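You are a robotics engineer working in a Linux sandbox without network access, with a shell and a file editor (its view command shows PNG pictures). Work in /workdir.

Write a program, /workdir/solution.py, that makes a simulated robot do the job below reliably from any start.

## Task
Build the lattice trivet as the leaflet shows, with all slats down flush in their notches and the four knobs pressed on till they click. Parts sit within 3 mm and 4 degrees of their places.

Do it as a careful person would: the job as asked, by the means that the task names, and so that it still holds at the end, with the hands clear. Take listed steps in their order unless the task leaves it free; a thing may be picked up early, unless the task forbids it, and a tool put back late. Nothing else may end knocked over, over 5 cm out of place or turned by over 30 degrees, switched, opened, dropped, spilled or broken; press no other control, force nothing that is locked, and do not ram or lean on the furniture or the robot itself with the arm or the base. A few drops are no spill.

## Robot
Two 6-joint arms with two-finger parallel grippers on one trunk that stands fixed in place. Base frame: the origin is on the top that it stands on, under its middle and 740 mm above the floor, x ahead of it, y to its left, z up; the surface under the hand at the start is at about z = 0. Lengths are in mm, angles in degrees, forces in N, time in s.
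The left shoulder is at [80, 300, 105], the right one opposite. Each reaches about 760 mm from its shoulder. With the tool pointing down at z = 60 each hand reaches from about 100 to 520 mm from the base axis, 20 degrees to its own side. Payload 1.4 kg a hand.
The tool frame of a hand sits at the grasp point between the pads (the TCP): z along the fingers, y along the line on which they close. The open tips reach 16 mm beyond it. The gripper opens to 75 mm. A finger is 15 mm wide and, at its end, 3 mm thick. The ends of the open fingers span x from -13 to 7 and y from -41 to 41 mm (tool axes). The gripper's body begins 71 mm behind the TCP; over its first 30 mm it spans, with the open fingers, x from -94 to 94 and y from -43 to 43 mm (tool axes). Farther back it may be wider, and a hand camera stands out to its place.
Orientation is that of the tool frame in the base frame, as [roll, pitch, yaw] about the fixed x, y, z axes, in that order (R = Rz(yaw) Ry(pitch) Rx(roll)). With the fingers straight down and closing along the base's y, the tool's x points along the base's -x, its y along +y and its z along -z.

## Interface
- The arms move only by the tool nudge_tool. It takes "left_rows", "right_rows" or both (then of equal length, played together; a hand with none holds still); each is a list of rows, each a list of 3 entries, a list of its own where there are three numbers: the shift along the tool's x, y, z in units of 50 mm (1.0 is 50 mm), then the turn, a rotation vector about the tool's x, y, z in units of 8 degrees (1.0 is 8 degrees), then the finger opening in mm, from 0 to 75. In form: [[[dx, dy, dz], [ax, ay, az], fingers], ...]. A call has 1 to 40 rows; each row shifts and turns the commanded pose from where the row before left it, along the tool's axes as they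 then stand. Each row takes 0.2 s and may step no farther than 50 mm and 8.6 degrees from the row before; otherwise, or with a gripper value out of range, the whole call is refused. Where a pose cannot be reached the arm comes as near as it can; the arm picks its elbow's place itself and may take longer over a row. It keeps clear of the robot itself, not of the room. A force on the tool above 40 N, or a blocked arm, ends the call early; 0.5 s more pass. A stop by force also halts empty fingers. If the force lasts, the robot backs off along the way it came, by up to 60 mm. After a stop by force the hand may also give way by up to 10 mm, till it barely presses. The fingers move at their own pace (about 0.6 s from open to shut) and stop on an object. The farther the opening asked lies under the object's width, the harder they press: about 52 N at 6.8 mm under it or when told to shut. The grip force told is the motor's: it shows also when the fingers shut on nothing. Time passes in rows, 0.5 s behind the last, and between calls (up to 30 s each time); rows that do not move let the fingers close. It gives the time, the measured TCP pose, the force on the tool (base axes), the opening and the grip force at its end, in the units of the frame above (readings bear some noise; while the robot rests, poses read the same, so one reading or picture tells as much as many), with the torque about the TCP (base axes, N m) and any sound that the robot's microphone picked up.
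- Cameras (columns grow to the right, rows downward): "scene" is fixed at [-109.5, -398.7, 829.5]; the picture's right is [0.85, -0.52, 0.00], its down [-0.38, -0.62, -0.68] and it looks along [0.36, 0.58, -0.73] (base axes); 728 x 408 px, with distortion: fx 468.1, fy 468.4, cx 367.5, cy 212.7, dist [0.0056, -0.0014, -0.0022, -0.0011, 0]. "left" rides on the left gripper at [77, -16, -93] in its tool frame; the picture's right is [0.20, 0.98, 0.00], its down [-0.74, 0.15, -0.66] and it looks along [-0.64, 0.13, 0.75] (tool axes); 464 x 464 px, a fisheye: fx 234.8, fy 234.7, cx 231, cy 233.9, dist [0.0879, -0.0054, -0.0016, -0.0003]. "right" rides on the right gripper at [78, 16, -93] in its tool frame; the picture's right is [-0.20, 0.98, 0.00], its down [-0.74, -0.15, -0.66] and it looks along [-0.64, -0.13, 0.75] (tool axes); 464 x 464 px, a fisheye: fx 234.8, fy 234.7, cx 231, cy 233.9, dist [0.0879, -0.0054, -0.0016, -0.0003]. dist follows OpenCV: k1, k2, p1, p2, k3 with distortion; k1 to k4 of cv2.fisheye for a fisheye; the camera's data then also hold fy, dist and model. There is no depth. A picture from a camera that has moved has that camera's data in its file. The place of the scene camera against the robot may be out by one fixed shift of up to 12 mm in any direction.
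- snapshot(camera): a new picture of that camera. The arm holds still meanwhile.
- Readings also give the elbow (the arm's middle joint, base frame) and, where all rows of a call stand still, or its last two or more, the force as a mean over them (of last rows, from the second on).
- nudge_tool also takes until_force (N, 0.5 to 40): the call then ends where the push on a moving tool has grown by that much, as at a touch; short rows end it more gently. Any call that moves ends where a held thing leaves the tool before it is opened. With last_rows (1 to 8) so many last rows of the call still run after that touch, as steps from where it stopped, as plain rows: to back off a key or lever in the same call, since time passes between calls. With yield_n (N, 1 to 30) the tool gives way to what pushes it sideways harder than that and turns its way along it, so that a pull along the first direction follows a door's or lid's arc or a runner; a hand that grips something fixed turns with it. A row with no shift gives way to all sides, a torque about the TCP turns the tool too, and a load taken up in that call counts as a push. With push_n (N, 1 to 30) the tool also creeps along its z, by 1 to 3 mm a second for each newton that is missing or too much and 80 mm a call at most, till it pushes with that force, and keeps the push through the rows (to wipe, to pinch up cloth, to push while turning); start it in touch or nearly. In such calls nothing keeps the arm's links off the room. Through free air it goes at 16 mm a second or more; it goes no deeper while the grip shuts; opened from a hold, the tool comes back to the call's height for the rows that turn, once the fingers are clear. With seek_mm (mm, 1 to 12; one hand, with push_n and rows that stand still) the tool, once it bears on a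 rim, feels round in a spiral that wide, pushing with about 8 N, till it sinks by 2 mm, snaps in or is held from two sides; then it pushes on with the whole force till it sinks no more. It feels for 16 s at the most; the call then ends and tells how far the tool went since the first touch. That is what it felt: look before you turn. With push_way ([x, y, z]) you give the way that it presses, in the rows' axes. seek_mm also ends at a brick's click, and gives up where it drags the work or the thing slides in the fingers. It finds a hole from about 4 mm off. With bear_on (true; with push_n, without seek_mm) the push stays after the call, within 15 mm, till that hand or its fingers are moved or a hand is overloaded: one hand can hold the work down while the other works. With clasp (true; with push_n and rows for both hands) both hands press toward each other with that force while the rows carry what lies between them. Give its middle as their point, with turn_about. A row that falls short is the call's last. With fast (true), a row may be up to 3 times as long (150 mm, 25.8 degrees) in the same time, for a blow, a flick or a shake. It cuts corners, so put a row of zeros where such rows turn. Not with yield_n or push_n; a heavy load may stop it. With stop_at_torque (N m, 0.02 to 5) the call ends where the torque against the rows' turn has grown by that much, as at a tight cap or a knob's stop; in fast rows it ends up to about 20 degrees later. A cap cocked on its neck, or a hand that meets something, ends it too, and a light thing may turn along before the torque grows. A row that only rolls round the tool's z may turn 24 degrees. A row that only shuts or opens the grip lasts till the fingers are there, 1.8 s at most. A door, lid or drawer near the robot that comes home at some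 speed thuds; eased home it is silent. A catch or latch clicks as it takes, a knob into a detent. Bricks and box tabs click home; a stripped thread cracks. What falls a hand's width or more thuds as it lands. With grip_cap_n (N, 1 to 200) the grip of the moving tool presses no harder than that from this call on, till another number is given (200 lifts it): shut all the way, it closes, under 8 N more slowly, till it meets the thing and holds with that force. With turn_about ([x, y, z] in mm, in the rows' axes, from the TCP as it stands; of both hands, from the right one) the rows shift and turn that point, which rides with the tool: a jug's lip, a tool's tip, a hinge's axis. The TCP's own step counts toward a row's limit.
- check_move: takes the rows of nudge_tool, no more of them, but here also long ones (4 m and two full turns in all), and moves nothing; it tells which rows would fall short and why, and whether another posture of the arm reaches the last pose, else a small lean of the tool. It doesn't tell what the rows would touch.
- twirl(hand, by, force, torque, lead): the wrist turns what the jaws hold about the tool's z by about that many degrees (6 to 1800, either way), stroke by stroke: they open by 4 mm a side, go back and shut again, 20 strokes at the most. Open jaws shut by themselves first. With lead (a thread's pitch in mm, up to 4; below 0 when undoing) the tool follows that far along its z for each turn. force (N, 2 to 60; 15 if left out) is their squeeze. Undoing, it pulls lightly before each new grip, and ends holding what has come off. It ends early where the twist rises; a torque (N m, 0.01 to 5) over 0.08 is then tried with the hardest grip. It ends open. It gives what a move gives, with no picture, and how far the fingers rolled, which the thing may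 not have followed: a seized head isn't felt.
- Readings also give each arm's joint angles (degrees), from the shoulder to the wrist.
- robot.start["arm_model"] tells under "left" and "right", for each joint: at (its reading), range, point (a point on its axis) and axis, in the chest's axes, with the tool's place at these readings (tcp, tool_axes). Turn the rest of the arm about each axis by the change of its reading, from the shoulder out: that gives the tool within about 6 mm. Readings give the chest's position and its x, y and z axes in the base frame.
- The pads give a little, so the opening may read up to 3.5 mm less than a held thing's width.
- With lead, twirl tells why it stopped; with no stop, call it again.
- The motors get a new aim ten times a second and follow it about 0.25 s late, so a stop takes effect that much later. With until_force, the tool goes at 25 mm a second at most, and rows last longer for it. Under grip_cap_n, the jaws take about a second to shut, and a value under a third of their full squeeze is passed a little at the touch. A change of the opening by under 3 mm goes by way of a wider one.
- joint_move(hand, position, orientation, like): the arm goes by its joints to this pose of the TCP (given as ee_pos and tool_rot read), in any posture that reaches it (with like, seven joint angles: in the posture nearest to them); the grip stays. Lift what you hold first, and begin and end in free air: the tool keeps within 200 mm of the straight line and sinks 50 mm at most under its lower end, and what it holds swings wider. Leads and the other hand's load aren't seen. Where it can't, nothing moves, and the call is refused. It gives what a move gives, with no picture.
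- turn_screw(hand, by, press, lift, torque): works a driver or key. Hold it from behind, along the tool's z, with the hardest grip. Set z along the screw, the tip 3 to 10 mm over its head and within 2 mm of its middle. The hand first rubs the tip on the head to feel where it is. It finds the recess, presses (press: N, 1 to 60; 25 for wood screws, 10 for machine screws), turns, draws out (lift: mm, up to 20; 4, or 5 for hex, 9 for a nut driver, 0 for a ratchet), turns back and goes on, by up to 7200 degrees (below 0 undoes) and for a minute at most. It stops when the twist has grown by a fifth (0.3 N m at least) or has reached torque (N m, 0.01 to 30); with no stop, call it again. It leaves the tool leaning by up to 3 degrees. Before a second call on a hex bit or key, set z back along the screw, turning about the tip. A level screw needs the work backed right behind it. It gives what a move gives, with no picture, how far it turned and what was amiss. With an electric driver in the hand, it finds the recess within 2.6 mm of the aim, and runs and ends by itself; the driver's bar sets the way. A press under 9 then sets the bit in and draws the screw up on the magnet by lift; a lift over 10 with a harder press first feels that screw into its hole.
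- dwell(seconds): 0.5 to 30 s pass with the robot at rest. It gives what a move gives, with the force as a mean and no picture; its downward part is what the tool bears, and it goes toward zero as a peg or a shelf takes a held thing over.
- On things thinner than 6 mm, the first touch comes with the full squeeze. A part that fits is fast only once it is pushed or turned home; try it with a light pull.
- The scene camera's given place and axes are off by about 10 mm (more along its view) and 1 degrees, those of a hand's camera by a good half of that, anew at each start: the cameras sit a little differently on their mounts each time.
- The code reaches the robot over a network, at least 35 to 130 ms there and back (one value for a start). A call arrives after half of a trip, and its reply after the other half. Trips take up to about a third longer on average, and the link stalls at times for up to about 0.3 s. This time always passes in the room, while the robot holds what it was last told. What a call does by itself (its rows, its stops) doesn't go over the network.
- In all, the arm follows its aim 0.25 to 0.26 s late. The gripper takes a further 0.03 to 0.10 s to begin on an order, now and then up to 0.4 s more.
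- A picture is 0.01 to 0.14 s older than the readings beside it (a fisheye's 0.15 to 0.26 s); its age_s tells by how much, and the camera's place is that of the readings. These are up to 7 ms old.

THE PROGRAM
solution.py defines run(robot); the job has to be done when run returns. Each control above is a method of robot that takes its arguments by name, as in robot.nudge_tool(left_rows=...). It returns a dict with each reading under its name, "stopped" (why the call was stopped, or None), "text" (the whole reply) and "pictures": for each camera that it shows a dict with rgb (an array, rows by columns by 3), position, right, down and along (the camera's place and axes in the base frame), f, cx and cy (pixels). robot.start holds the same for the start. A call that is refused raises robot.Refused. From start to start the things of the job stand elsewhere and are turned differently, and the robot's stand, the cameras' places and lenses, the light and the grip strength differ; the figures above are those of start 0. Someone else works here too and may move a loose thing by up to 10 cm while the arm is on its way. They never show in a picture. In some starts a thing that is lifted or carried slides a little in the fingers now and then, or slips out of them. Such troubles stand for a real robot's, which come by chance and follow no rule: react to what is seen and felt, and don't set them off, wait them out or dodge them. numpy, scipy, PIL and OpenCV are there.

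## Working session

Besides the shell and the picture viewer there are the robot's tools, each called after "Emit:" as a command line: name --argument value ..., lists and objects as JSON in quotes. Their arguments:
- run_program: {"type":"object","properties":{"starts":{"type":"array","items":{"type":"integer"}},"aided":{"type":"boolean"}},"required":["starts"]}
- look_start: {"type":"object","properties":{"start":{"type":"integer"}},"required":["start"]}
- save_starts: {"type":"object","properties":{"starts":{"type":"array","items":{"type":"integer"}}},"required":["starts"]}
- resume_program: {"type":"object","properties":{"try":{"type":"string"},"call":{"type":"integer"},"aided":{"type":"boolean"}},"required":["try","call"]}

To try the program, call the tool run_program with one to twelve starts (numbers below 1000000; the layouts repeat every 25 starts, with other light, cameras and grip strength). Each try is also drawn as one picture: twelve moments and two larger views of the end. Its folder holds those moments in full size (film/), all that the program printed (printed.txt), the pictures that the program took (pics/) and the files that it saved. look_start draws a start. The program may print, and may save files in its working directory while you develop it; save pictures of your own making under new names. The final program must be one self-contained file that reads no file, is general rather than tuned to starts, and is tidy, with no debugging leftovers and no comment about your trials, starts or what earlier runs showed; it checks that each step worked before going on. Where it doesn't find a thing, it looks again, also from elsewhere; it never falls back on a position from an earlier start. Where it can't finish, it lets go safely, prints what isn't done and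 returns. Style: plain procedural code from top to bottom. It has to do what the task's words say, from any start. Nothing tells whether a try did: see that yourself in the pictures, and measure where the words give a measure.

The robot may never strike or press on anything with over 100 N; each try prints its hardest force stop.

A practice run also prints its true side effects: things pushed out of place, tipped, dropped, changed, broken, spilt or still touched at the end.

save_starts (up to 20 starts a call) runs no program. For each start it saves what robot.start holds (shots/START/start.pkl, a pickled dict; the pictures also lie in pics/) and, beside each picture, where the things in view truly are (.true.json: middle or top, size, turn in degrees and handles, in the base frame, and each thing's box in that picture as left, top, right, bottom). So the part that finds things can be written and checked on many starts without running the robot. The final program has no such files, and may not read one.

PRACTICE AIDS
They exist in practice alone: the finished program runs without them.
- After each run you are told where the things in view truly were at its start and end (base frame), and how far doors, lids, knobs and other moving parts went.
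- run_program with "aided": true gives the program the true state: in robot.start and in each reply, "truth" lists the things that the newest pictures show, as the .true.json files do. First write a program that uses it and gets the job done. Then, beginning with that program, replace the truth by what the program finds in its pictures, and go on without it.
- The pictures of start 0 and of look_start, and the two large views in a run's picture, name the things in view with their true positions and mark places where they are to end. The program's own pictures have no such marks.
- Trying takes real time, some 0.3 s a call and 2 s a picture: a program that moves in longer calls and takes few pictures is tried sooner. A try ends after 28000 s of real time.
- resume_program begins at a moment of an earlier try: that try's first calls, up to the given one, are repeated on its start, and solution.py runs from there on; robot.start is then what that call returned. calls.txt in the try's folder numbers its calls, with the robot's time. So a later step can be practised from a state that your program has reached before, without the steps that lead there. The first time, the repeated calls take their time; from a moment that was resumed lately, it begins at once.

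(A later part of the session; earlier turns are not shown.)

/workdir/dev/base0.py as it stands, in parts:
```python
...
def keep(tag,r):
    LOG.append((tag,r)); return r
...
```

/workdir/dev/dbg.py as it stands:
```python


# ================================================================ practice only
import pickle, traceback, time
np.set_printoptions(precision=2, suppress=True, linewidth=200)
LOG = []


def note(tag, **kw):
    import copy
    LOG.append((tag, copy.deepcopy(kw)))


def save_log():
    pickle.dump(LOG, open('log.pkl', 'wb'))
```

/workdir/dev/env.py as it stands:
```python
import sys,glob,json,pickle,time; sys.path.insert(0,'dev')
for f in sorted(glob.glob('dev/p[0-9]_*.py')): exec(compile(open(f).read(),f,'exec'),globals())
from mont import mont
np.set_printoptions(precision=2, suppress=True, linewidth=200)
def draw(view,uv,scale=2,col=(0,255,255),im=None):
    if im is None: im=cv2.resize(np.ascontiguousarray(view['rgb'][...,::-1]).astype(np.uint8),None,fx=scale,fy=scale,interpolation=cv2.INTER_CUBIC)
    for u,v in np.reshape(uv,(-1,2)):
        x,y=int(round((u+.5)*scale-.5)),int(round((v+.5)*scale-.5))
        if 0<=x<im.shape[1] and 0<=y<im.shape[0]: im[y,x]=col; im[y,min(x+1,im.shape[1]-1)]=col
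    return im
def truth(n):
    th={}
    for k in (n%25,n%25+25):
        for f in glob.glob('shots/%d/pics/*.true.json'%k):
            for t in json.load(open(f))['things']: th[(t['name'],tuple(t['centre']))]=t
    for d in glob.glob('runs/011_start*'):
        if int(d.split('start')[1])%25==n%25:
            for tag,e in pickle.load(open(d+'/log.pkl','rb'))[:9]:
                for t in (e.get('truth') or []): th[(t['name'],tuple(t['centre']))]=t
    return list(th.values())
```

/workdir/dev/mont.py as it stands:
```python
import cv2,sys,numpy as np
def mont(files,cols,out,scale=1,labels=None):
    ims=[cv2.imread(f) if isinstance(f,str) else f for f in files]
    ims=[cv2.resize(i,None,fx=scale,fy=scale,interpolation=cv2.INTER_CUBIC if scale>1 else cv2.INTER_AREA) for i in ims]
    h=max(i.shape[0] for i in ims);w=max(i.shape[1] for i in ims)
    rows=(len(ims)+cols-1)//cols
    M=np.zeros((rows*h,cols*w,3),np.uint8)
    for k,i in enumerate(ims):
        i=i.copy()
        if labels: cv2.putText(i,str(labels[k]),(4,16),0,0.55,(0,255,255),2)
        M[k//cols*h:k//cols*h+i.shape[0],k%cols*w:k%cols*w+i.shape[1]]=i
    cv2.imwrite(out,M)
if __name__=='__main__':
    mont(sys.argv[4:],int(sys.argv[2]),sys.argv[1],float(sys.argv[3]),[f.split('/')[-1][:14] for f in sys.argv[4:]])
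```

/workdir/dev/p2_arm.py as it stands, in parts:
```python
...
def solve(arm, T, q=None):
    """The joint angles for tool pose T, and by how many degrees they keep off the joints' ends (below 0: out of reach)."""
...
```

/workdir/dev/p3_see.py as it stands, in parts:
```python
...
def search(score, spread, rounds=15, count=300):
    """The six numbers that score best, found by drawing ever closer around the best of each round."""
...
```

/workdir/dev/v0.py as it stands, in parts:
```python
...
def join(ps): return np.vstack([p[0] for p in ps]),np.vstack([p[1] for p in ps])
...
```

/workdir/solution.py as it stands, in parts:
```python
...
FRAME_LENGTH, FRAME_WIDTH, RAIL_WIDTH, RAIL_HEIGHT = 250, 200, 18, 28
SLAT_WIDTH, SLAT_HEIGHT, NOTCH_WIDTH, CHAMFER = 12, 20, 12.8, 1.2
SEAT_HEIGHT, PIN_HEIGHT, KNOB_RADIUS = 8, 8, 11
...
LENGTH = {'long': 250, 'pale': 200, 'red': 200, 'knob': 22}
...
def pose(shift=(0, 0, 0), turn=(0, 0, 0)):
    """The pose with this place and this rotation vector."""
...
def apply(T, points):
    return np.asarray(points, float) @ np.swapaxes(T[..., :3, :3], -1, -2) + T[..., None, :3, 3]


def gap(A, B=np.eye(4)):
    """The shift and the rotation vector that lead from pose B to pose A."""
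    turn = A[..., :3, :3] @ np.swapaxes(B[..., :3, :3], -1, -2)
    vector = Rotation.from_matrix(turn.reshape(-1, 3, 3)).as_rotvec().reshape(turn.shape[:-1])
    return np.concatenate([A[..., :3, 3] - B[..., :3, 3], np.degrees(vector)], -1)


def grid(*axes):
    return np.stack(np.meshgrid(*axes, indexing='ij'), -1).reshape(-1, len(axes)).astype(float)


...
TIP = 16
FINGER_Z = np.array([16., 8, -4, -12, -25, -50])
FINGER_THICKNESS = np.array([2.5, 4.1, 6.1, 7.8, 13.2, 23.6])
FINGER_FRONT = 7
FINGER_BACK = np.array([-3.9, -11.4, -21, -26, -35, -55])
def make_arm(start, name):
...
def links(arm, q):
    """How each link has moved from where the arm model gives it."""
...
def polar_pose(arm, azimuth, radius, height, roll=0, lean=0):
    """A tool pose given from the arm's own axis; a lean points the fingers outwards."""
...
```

View /workdir/runs/011_start22/film.png

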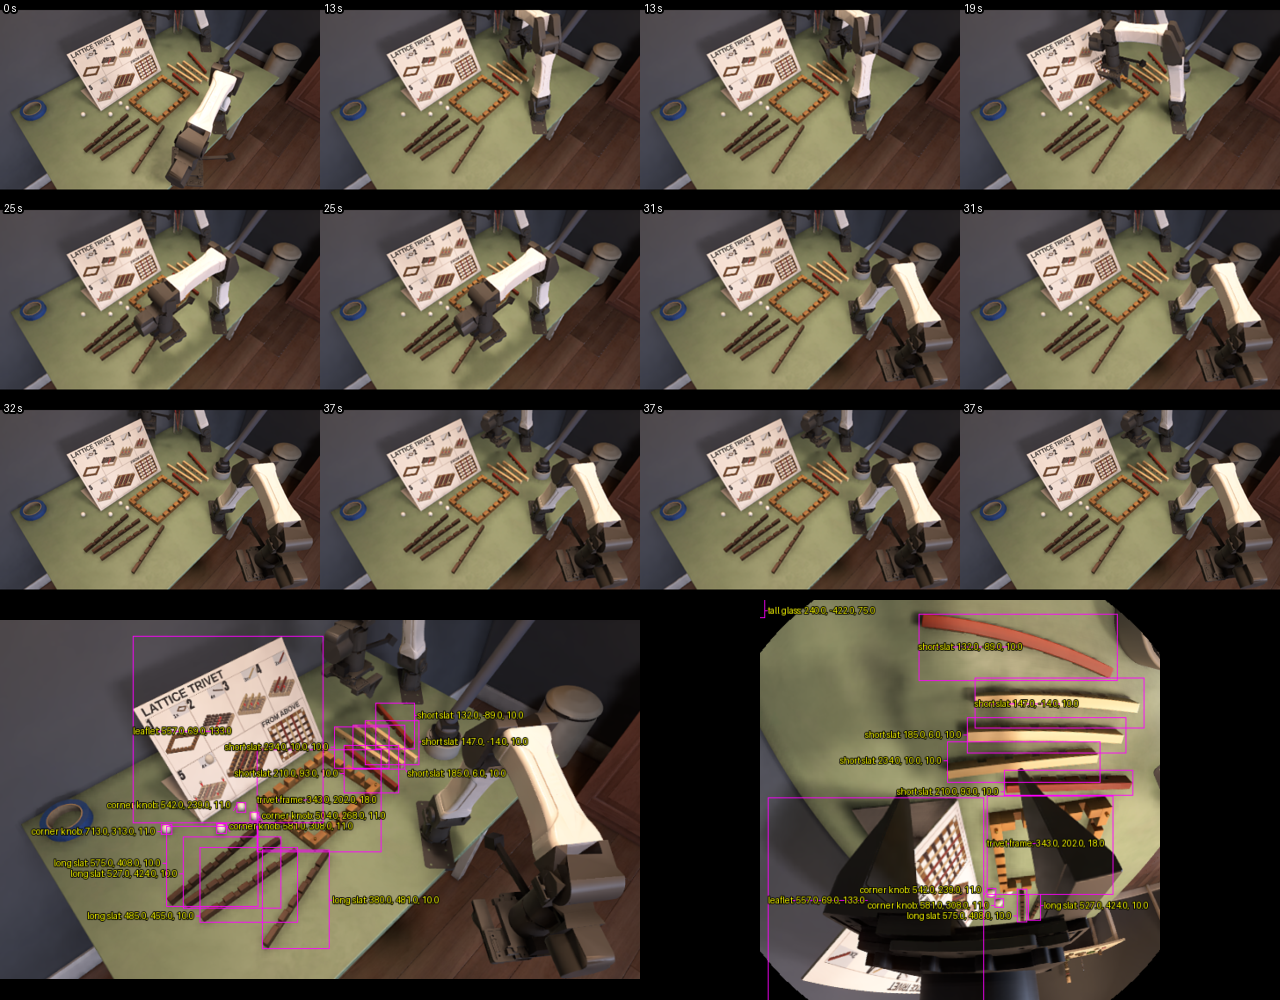

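```bash
cd /workdir; cat > dev/build.py <<'EOF'
import sys,glob
parts=[open(f).read().strip('\n') for f in sorted(glob.glob('dev/p[0-9]_*.py'))]
if len(sys.argv)>1:
    parts+=[open('dev/dbg.py').read()]+[open('dev/'+f).read() for f in sys.argv[1:]]
open('solution.py','w').write('\n\n\n'.join(parts)+'\n')
EOF
cat > dev/x_scan.py <<'EOF'
def run(robot):
    s=robot.start; L=make_arm(s,'left'); out=[]
    def rows(poses):
        aims=np.array(poses); steps=gap(inv(np.concatenate([[L['aim']],aims[:-1]]))@aims)
        return [[list(t[:3]/50),list(t[3:]/8),g] for t in steps]
    for g in (30.,):
      for z in (22,50,75):
        for roll in (0,30,60,90,115,-60,-90,-115):
            for lean in (-30,-15,0,15,30):
                P=[polar_pose(L,0,250,100),polar_pose(L,0,250,100,roll/2)]+[polar_pose(L,0,r,z,roll)@pose(turn=[0,lean,0]) for r in range(240,30,-6)]
                t=robot.check_move(left_rows=rows(P))['text']
                out.append((g,z,roll,lean,t))
    note('scan',out=out); save_log()
EOF
python3 dev/build.py x_scan.py
```

```text
(no output)
```

Emit:
run_program --starts '[0]' --aided true

```text
start 0: the program ran to its end; ended at 18 s after 120 calls; force stops 0; side effects: none; picture: runs/012_start0/film.png
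truly, at the start (base frame, mm): trivet frame middle [246.0, 233.0, 18.0], turned -95.0 degrees; long slat middle [111.0, 503.0, 10.0], turned -90.0 degrees; long slat middle [175.0, 542.0, 10.0], turned -104.0 degrees; long slat middle [259.0, 546.0, 10.0], turned -80.0 degrees; long slat middle [313.0, 512.0, 10.0], turned -90.0 degrees; short slat middle [238.0, -76.0, 10.0], turned -3.0 degrees; short slat middle [272.0, 66.0, 10.0], turned 6.0 degrees; short slat middle [272.0, 12.0, 10.0], turned -1.0 degrees; short slat middle [272.0, -138.0, 10.0], turned -4.0 degrees; short slat middle [258.0, -28.0, 10.0], turned -5.0 degrees; corner knob middle [435.0, 531.0, 11.0], turned 125.0 degrees; corner knob middle [434.0, 429.0, 11.0], turned 57.0 degrees; corner knob middle [359.0, 482.0, 11.0], turned 67.0 degrees; corner knob middle [349.0, 429.0, 11.0], turned 111.0 degrees; tall glass middle [618.0, -279.0, 75.0], turned -70.0 degrees; leaflet middle [548.0, 110.0, 133.0], turned -80.0 degrees
truly, at the end (base frame, mm): trivet frame middle [246.0, 233.0, 18.0], turned -95.0 degrees; long slat middle [111.0, 503.0, 10.0], turned -90.0 degrees; long slat middle [175.0, 542.0, 10.0], turned -104.0 degrees; long slat middle [259.0, 546.0, 10.0], turned -80.0 degrees; long slat middle [313.0, 512.0, 10.0], turned -90.0 degrees; short slat middle [238.0, -76.0, 10.0], turned -3.0 degrees; short slat middle [272.0, 66.0, 10.0], turned 6.0 degrees; short slat middle [272.0, 12.0, 10.0], turned -1.0 degrees; short slat middle [272.0, -138.0, 10.0], turned -4.0 degrees; short slat middle [258.0, -28.0, 10.0], turned -5.0 degrees; corner knob middle [435.0, 531.0, 11.0], turned 125.0 degrees; corner knob middle [434.0, 429.0, 11.0], turned 57.0 degrees; corner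 knob middle [359.0, 482.0, 11.0], turned 67.0 degrees; corner knob middle [349.0, 429.0, 11.0], turned 111.0 degrees; tall glass middle [618.0, -279.0, 75.0], turned -70.0 degrees; leaflet middle [548.0, 110.0, 133.0], turned -80.0 degrees
```

```bash
cd /workdir; cat > dev/t13.py <<'EOF'
exec(open('dev/env.py').read())
import re
out=pickle.load(open('runs/012_start0/log.pkl','rb'))[0][1]['out']
print(out[0][4][:700]); print(out[2][4][:700]); print(out[17][4][:700])
EOF
python3 dev/t13.py
```

```text
left hand would fall short: row 10, 11, 12, 13, 14, 15, 16, 17, 18, 19, 20, 21, 22, 23, 24, 25, 26, 27, 28, 29, 30, 31, 32, 33, 34, 35, 36, 37 (row 10: the arm would meet the robot's body; short by 6.0 mm and 0.0 degrees; no clear posture reaches the last pose from here)
left hand would fall short: row 17, 18, 19, 20, 21, 22, 23, 24, 25, 26, 27, 28, 29, 30, 31, 32, 33, 34, 35, 36, 37 (row 17: the arm would meet the robot's body; short by 7.0 mm and 0.0 degrees; no clear posture reaches the last pose from here)
left hand would fall short: row 22, 23, 24, 25, 26, 27, 28, 29, 30, 31, 32, 33, 34, 35, 36, 37 (row 22: the arm would meet the robot's body; short by 6.0 mm and 0.0 degrees; no clear posture reaches the last pose from here)
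```

```bash
cd /workdir; cat > dev/t13.py <<'EOF'
exec(open('dev/env.py').read())
import re
out=pickle.load(open('runs/012_start0/log.pkl','rb'))[0][1]['out']
L=make_arm(pickle.load(open('shots/0/start.pkl','rb')),'left')
R=[250,250]+list(range(240,30,-6))
line=''
for g,z,roll,lean,t in out:
    m=re.search(r'\(row (\d+): ([^;]*);',t)
    k=int(m.group(1))-1 if m else None
    q,sp=solve(L,polar_pose(L,0,R[k],z,roll)@pose(turn=[0,lean,0]))
    line+=' %3d %-5s sp%4.0f |'%(R[k],m.group(2)[-4:],sp)
    if lean==30: print('z',z,'roll %4d'%roll,line); line=''
EOF
python3 dev/t13.py
```

```text
z 22 roll    0  198 body  sp  21 | 186 body  sp  31 | 156 body  sp  36 | 126 body  sp  27 |  96 body  sp  21 |
z 22 roll   30  114 body  sp  16 | 114 body  sp  22 |  84 body  sp  24 |  78 body  sp  25 |  66 body  sp  22 |
z 22 roll   60  132 body  sp  22 | 126 body  sp  24 | 114 body  sp  26 |  96 body  sp  26 |  72 body  sp  23 |
z 22 roll   90  126 body  sp   6 | 126 body  sp  25 | 126 body  sp  25 | 120 body  sp  26 | 114 body  sp  27 |
z 22 roll  115  240 der)  sp -10 | 138 body  sp   2 | 138 body  sp  21 | 138 body  sp  22 | 138 body  sp  21 |
z 22 roll  -60  126 body  sp  21 | 126 body  sp  24 | 114 body  sp  26 |  96 body  sp  26 | 102 body  sp  24 |
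z 22 roll  -90  126 body  sp   6 | 126 body  sp  25 | 120 body  sp  25 | 120 body  sp  26 | 108 body  sp  27 |
z 22 roll -115  240 der)  sp -10 | 138 body  sp   2 | 138 body  sp  21 | 138 body  sp  22 | 144 body  sp  22 |
z 50 roll    0  204 body  sp  27 | 180 body  sp  35 | 144 body  sp  27 | 114 body  sp  19 |  90 body  sp  13 |
z 50 roll   30  114 body  sp  23 |  96 body  sp  23 |  78 body  sp  19 |  66 body  sp  16 |  66 body  sp  14 |
z 50 roll   60  132 body  sp  23 | 126 body  sp  25 | 114 body  sp  22 | 102 body  sp  19 |  90 body  sp  15 |
z 50 roll   90  126 body  sp   6 | 126 body  sp  19 | 126 body  sp  21 | 120 body  sp  21 | 120 body  sp  19 |
z 50 roll  115  240 der)  sp -10 | 132 body  sp   2 | 138 body  sp  20 | 138 body  sp  22 | 138 body  sp  23 |
z 50 roll  -60  138 body  sp  24 | 126 body  sp  25 | 114 body  sp  22 | 102 body  sp  19 |  84 body  sp  15 |
z 50 roll  -90  126 body  sp   6 | 126 body  sp  19 | 126 body  sp  21 | 120 body  sp  20 | 114 body  sp  19 |
z 50 roll -115  240 der)  sp -10 | 132 body  sp   2 | 138 body  sp  20 | 138 body  sp  22 | 144 body  sp  24 |
z 75 roll    0  204 body  sp  33 | 168 body  sp  31 | 126 body  sp  20 |  96 body  sp  12 | 240 der)  sp  -2 |
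z 75 roll   30  102 body  sp  18 |  90 body  sp  16 |  78 body  sp  13 |  72 body  sp  10 |  72 body  sp   7 |
z 75 roll   60  126 body  sp  16 | 120 body  sp  18 | 108 body  sp  15 | 102 body  sp  12 |  96 body  sp   9 |
z 75 roll   90  114 body  sp   3 | 120 body  sp  12 | 120 body  sp  14 | 114 body  sp  13 | 114 body  sp  12 |
z 75 roll  115  240 der)  sp -10 | 120 body  sp   2 | 132 body  sp  13 | 138 body  sp  16 | 138 body  sp  16 |
z 75 roll  -60  132 body  sp  17 | 120 body  sp  18 | 108 body  sp  15 | 102 body  sp  12 |  96 body  sp   9 |
z 75 roll  -90  114 body  sp   3 | 120 body  sp  12 | 114 body  sp  13 | 114 body  sp  13 | 114 body  sp  12 |
z 75 roll -115  240 der)  sp -10 | 120 body  sp   2 | 132 body  sp  13 | 138 body  sp  16 | 138 body  sp  16 |
```

```bash
cd /workdir
cat > dev/p6_plan.py <<'EOF'
# ---------------------------------------------------------------- keeping clear

def hand_points(arm, opening):
    """Points on the fingers, the gripper's body and the camera, in the tool's axes."""
    fingers = [np.column_stack([x, side * y, FINGER_Z]) for side in (-1, 1)
               for x in (0 * FINGER_Z + FINGER_FRONT, FINGER_BACK)
               for y in (0 * FINGER_Z + opening / 2, FINGER_THICKNESS + opening / 2)]
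    camera = grid([-11, 17], [-14, 14], [-8, 22]) + np.round(arm['given camera'][:3, 3] * [0, 1, 0]) + [77, 0, -93]
    return np.vstack([*fingers, camera, grid([-94, -60, -25, 7], [-43, 0, 43], [-71, -101]),
                      grid([-50, -15], [-61, 61], [-71, -101]), [[50, 0, -125], [25, 0, -150]]])


def spheres(arm, q, opening, load=None):
    """Middles and radii of spheres that cover the hand, its load, the wrist and the forearm."""
    points = hand_points(arm, opening)
    if load:
        half = LENGTH[load['kind']] / 2
        points = np.vstack([points, apply(load['pose'], grid(np.linspace(-half, half, 11), [-6, 6], [0, SLAT_HEIGHT]))])
    moves = links(arm, q)
    motor = arm['point'][4] + np.array([[-35], [-5], [25]]) * arm['axis'][4]
    middles = [apply(moves[..., 5, :, :] @ arm['tool'], points), apply(moves[..., 3, :, :], motor),
               apply(moves[..., 2, :, :], np.linspace(arm['point'][2], arm['point'][3], 6))]
    return np.concatenate(middles, -2), np.r_[[0] * len(points), [35] * 3, [40] * 6]


def obstacles(cell, arm, parts, margin):
    """Boxes to keep off, each as its pose, its low and high corner and the distance to keep.

    margin is that distance for the table and for what lies on it.
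    """
    other = cell['right' if arm['name'] == 'left' else 'left']
    top = RAIL_HEIGHT + (2 * KNOB_RADIUS if 'knob' in [kind for kind, _ in cell['built']] else PIN_HEIGHT)
    boxes = [(cell['leaflet'] @ SHEET, *LEAFLET_BOX, cell['leaflet margin']),
             (np.eye(4), [0, 0, 0], [0, 0, 20], 62), (np.eye(4), [0, 0, 0], [0, 0, 900], 36),
             (np.eye(4), [-2000, -2000, -100], [2000, 2000, 0], margin),
             (other['pose'], [-94, -61, -200], [94, 61, TIP], 25)]
    boxes += [(pose(middle), [0, 0, 0], [0, 0, 0], 65) for middle in spheres(other, other['q'], 0)[0][-9:]]
    for foot in (pose(arm['point'][0] * [1, 1, 0]), pose(other['point'][0] * [1, 1, 0])):
        boxes += [(foot, [0, 0, 0], [0, 0, 140], 67), (foot, [-38, -100, 0], [38, 100, 20], margin)]
    if cell['frame'] is not None:
        boxes += [(cell['frame'], [-FRAME_LENGTH / 2, -FRAME_WIDTH / 2, 0], [FRAME_LENGTH / 2, FRAME_WIDTH / 2, top], margin)]
    for part in parts:
        if part['kind'] == 'knob':
            boxes += [(part['pose'], [0, 0, KNOB_RADIUS], [0, 0, KNOB_RADIUS], KNOB_RADIUS + margin)]
        else:
            half = LENGTH[part['kind']] / 2
            boxes += [(part['pose'], [-half, -SLAT_WIDTH / 2, 0], [half, SLAT_WIDTH / 2, SLAT_HEIGHT], margin)]
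    return boxes


def clearance(arm, q, opening, boxes, load=None):
    """For each box, how much farther off it the arm keeps than it has to."""
    middles, radii = spheres(arm, q, opening, load)
    rooms = []
    for T, low, high, margin in boxes:
        local = apply(inv(T), middles)
        beyond = np.maximum(low - local, local - high)
        rooms.append((norm(beyond.clip(0), axis=-1) + beyond.max(-1).clip(None, 0) - radii).min(-1) - margin)
    return np.stack(rooms, -1)
EOF
cat > dev/t14.py <<'EOF'
exec(open('dev/env.py').read())
import re
out=pickle.load(open('runs/012_start0/log.pkl','rb'))[0][1]['out']
s=pickle.load(open('shots/0/start.pkl','rb')); L=make_arm(s,'left')
R=np.array([250,250]+list(range(240,30,-6)))
box=[(pose(L['point'][0]*[1,1,0]),[0,0,0],[0,0,140],0)]
line=''
for g,z,roll,lean,t in out:
    m=re.search(r'\(row (\d+): ([^;]*);',t); k=int(m.group(1))-1
    q,sp=solve(L,polar_pose(L,0,R[k]+6,z,roll)@pose(turn=[0,lean,0]))
    line+=' %3d -> %5.0f |'%(R[k]+6,clearance(L,q,30,box)[0] if 'body' in m.group(2) else np.nan)
    if lean==30: print('z',z,'roll %4d'%roll,line); line=''
EOF
python3 dev/t14.py
```

```text
z 22 roll    0  204 ->    72 | 192 ->    75 | 162 ->    68 | 132 ->    60 | 102 ->    56 |
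z 22 roll   30  120 ->    50 | 120 ->    62 |  90 ->    48 |  84 ->    44 |  72 ->    41 |
z 22 roll   60  138 ->    66 | 132 ->    76 | 120 ->    81 | 102 ->    76 |  78 ->    56 |
z 22 roll   90  132 ->    71 | 132 ->    71 | 132 ->    73 | 126 ->    73 | 120 ->    76 |
z 22 roll  115  246 ->   nan | 144 ->    76 | 144 ->    70 | 144 ->    70 | 144 ->    70 |
z 22 roll  -60  132 ->    60 | 132 ->    76 | 120 ->    74 | 102 ->    59 | 108 ->    64 |
z 22 roll  -90  132 ->    71 | 132 ->    71 | 126 ->    67 | 126 ->    73 | 114 ->    72 |
z 22 roll -115  246 ->   nan | 144 ->    76 | 144 ->    70 | 144 ->    70 | 150 ->    75 |
z 50 roll    0  210 ->    78 | 186 ->    69 | 150 ->    56 | 120 ->    48 |  96 ->    53 |
z 50 roll   30  120 ->    50 | 102 ->    53 |  84 ->    45 |  72 ->    39 |  72 ->    45 |
z 50 roll   60  138 ->    67 | 132 ->    77 | 120 ->    81 | 108 ->    81 |  96 ->    74 |
z 50 roll   90  132 ->    71 | 132 ->    71 | 132 ->    73 | 126 ->    73 | 126 ->    81 |
z 50 roll  115  246 ->   nan | 138 ->    70 | 144 ->    70 | 144 ->    70 | 144 ->    70 |
z 50 roll  -60  144 ->    73 | 132 ->    77 | 120 ->    74 | 108 ->    64 |  90 ->    51 |
z 50 roll  -90  132 ->    71 | 132 ->    71 | 132 ->    73 | 126 ->    73 | 120 ->    76 |
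z 50 roll -115  246 ->   nan | 138 ->    70 | 144 ->    70 | 144 ->    70 | 150 ->    75 |
z 75 roll    0  210 ->    78 | 174 ->    58 | 132 ->    39 | 102 ->    41 | 246 ->   nan |
z 75 roll   30  108 ->    43 |  96 ->    50 |  84 ->    45 |  78 ->    50 |  78 ->    58 |
z 75 roll   60  132 ->    67 | 126 ->    76 | 114 ->    75 | 108 ->    81 | 102 ->    80 |
z 75 roll   90  120 ->    63 | 126 ->    66 | 126 ->    67 | 120 ->    68 | 120 ->    76 |
z 75 roll  115  246 ->   nan | 126 ->    60 | 138 ->    65 | 144 ->    70 | 144 ->    71 |
z 75 roll  -60  138 ->    73 | 126 ->    76 | 114 ->    70 | 108 ->    67 | 102 ->    72 |
z 75 roll  -90  120 ->    63 | 126 ->    66 | 120 ->    61 | 120 ->    68 | 120 ->    76 |
z 75 roll -115  246 ->   nan | 126 ->    60 | 138 ->    65 | 144 ->    70 | 144 ->    71 |
```

```bash
cd /workdir; cat > dev/t14.py <<'EOF'
exec(open('dev/env.py').read())
import re
out=pickle.load(open('runs/012_start0/log.pkl','rb'))[0][1]['out']
s=pickle.load(open('shots/0/start.pkl','rb')); L=make_arm(s,'left')
R=np.array([250,250]+list(range(240,30,-6)))
D=[];K=[]
for g,z,roll,lean,t in out:
    m=re.search(r'\(row (\d+): ([^;]*);',t); k=int(m.group(1))-1
    if 'body' in m.group(2): D.append(pose([-60,-300,0])@polar_pose(L,0,R[k]+3,z,roll)@pose(turn=[0,lean,0])); K.append((z,roll,lean))
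D=np.array(D)
def dist(p):
    xf,y0,y1,zt,rx0,rx1,ry,rz0,cx,cy0,cy1,cz0,by=p
    pts=np.vstack([hand_points(L,30)[:48],grid([cx-28,cx],[cy0,cy1],[cz0,-101]),grid([-94,-60,-25,7],[-by,0,by],[-71,-101]),grid([rx0,rx1],[-ry,ry],[rz0,-101])])
    loc=apply(D,pts); b=np.maximum([-30,y0,0]-loc,loc-[xf,y1,zt])
    return (norm(b.clip(0),axis=-1)+b.max(-1).clip(None,0)).min(-1)
p0=np.array([40,-30,30,140,-50,-15,61,-71,94,-30,-2,-71,43.])
best=None
for seed in range(12):
    rg=np.random.default_rng(seed)
    r=least_squares(lambda x:np.r_[dist(x[:-1])-x[-1],(x[:-1]-p0)/8],np.r_[p0+rg.normal(0,6,13),20],loss='soft_l1',f_scale=3)
    if best is None or r.cost<best.cost: best=r
print(best.x); e=dist(best.x[:-1])-best.x[-1]; print(e.std(),e.min(),e.max())
for k,v in zip(K,e):
    if abs(v)>5: print(k,round(v,1))
EOF
python3 dev/t14.py
```

```text
[ 65.35 -35.13  35.19 151.74 -47.49 -10.93  69.23 -71.15 112.21 -29.17 -49.69 -32.2   61.67  -6.07]
4.0171969418816635 -11.108840020878638 15.878578489582654
(22, 30, -15) 7.9
(22, 30, 30) -8.4
(22, 60, -30) -5.9
(22, 60, 15) 9.5
(22, 60, 30) -5.8
(22, -60, -30) -10.9
(22, -90, 0) -5.4
(50, 30, 15) -8.4
(50, 30, 30) -11.1
(50, 60, -30) -5.9
(50, 60, 15) 11.9
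(50, 60, 30) 9.9
(50, -60, 15) 9.4
(75, 30, 30) -5.1
(75, 60, 15) 11.9
(75, 60, 30) 15.9
(75, 115, -15) 5.5
(75, -60, 15) 9.4
(75, -115, -15) 5.5
```

```bash
cd /workdir; cat >> dev/t14.py <<'EOF'
print()
pts=hand_points(L,30)
for xf,y,zt in [(45,25,140),(50,25,150),(55,30,150),(60,20,150),(50,15,150),(45,10,150)]:
    loc=apply(D,pts); b=np.maximum([-30,-y,0]-loc,loc-[xf,y,zt]); d=(norm(b.clip(0),axis=-1)+b.max(-1).clip(None,0)).min(-1)
    print(xf,y,zt,'std',d.std().round(1),d.min().round(),d.max().round(),'roll30',np.round([v for k,v in zip(K,d) if k[1]==30 and k[0]==50]),'60',np.round([v for k,v in zip(K,d) if k[1]==60 and k[0]==50]),'0',np.round([v for k,v in zip(K,d) if k[1]==0 and k[0]==50]),'90',np.round([v for k,v in zip(K,d) if k[1]==90 and k[0]==50]))
EOF
python3 dev/t14.py | tail -6
```

```text
45 25 140 std 8.0 -1.0 32.0 roll30 [ 2.  7. 10. -1.  3.] 60 [19. 28. 31. 29. 26.] 0 [30. 21.  8.  3. 19.] 90 [23. 23. 23. 19. 29.]
50 25 150 std 8.1 -5.0 27.0 roll30 [-3. -1.  8. -1. -2.] 60 [14. 20. 26. 25. 21.] 0 [25. 16.  3. -5.  8.] 90 [18. 18. 18. 14. 27.]
55 30 150 std 7.8 -8.0 21.0 roll30 [-8. -4.  1. -6. -7.] 60 [ 9. 16. 21. 19. 15.] 0 [20. 11. -2. -7.  8.] 90 [13. 13. 13.  8. 20.]
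60 20 150 std 7.3 -12.0 22.0 roll30 [-11.   1.   1.  -9. -12.] 60 [ 4. 11. 16. 16. 11.] 0 [15.  6. -7. -7.  8.] 90 [ 8.  8.  8. 13. 22.]
50 15 150 std 8.2 -5.0 33.0 roll30 [-3.  6. 12.  1. -2.] 60 [14. 21. 26. 27. 21.] 0 [25. 16.  3. -5.  8.] 90 [18. 18. 18. 22. 33.]
45 10 150 std 8.7 -4.0 40.0 roll30 [ 2. 12. 19.  6.  3.] 60 [19. 28. 32. 33. 26.] 0 [30. 21.  8. -0.  9.] 90 [23. 23. 24. 29. 40.]
```

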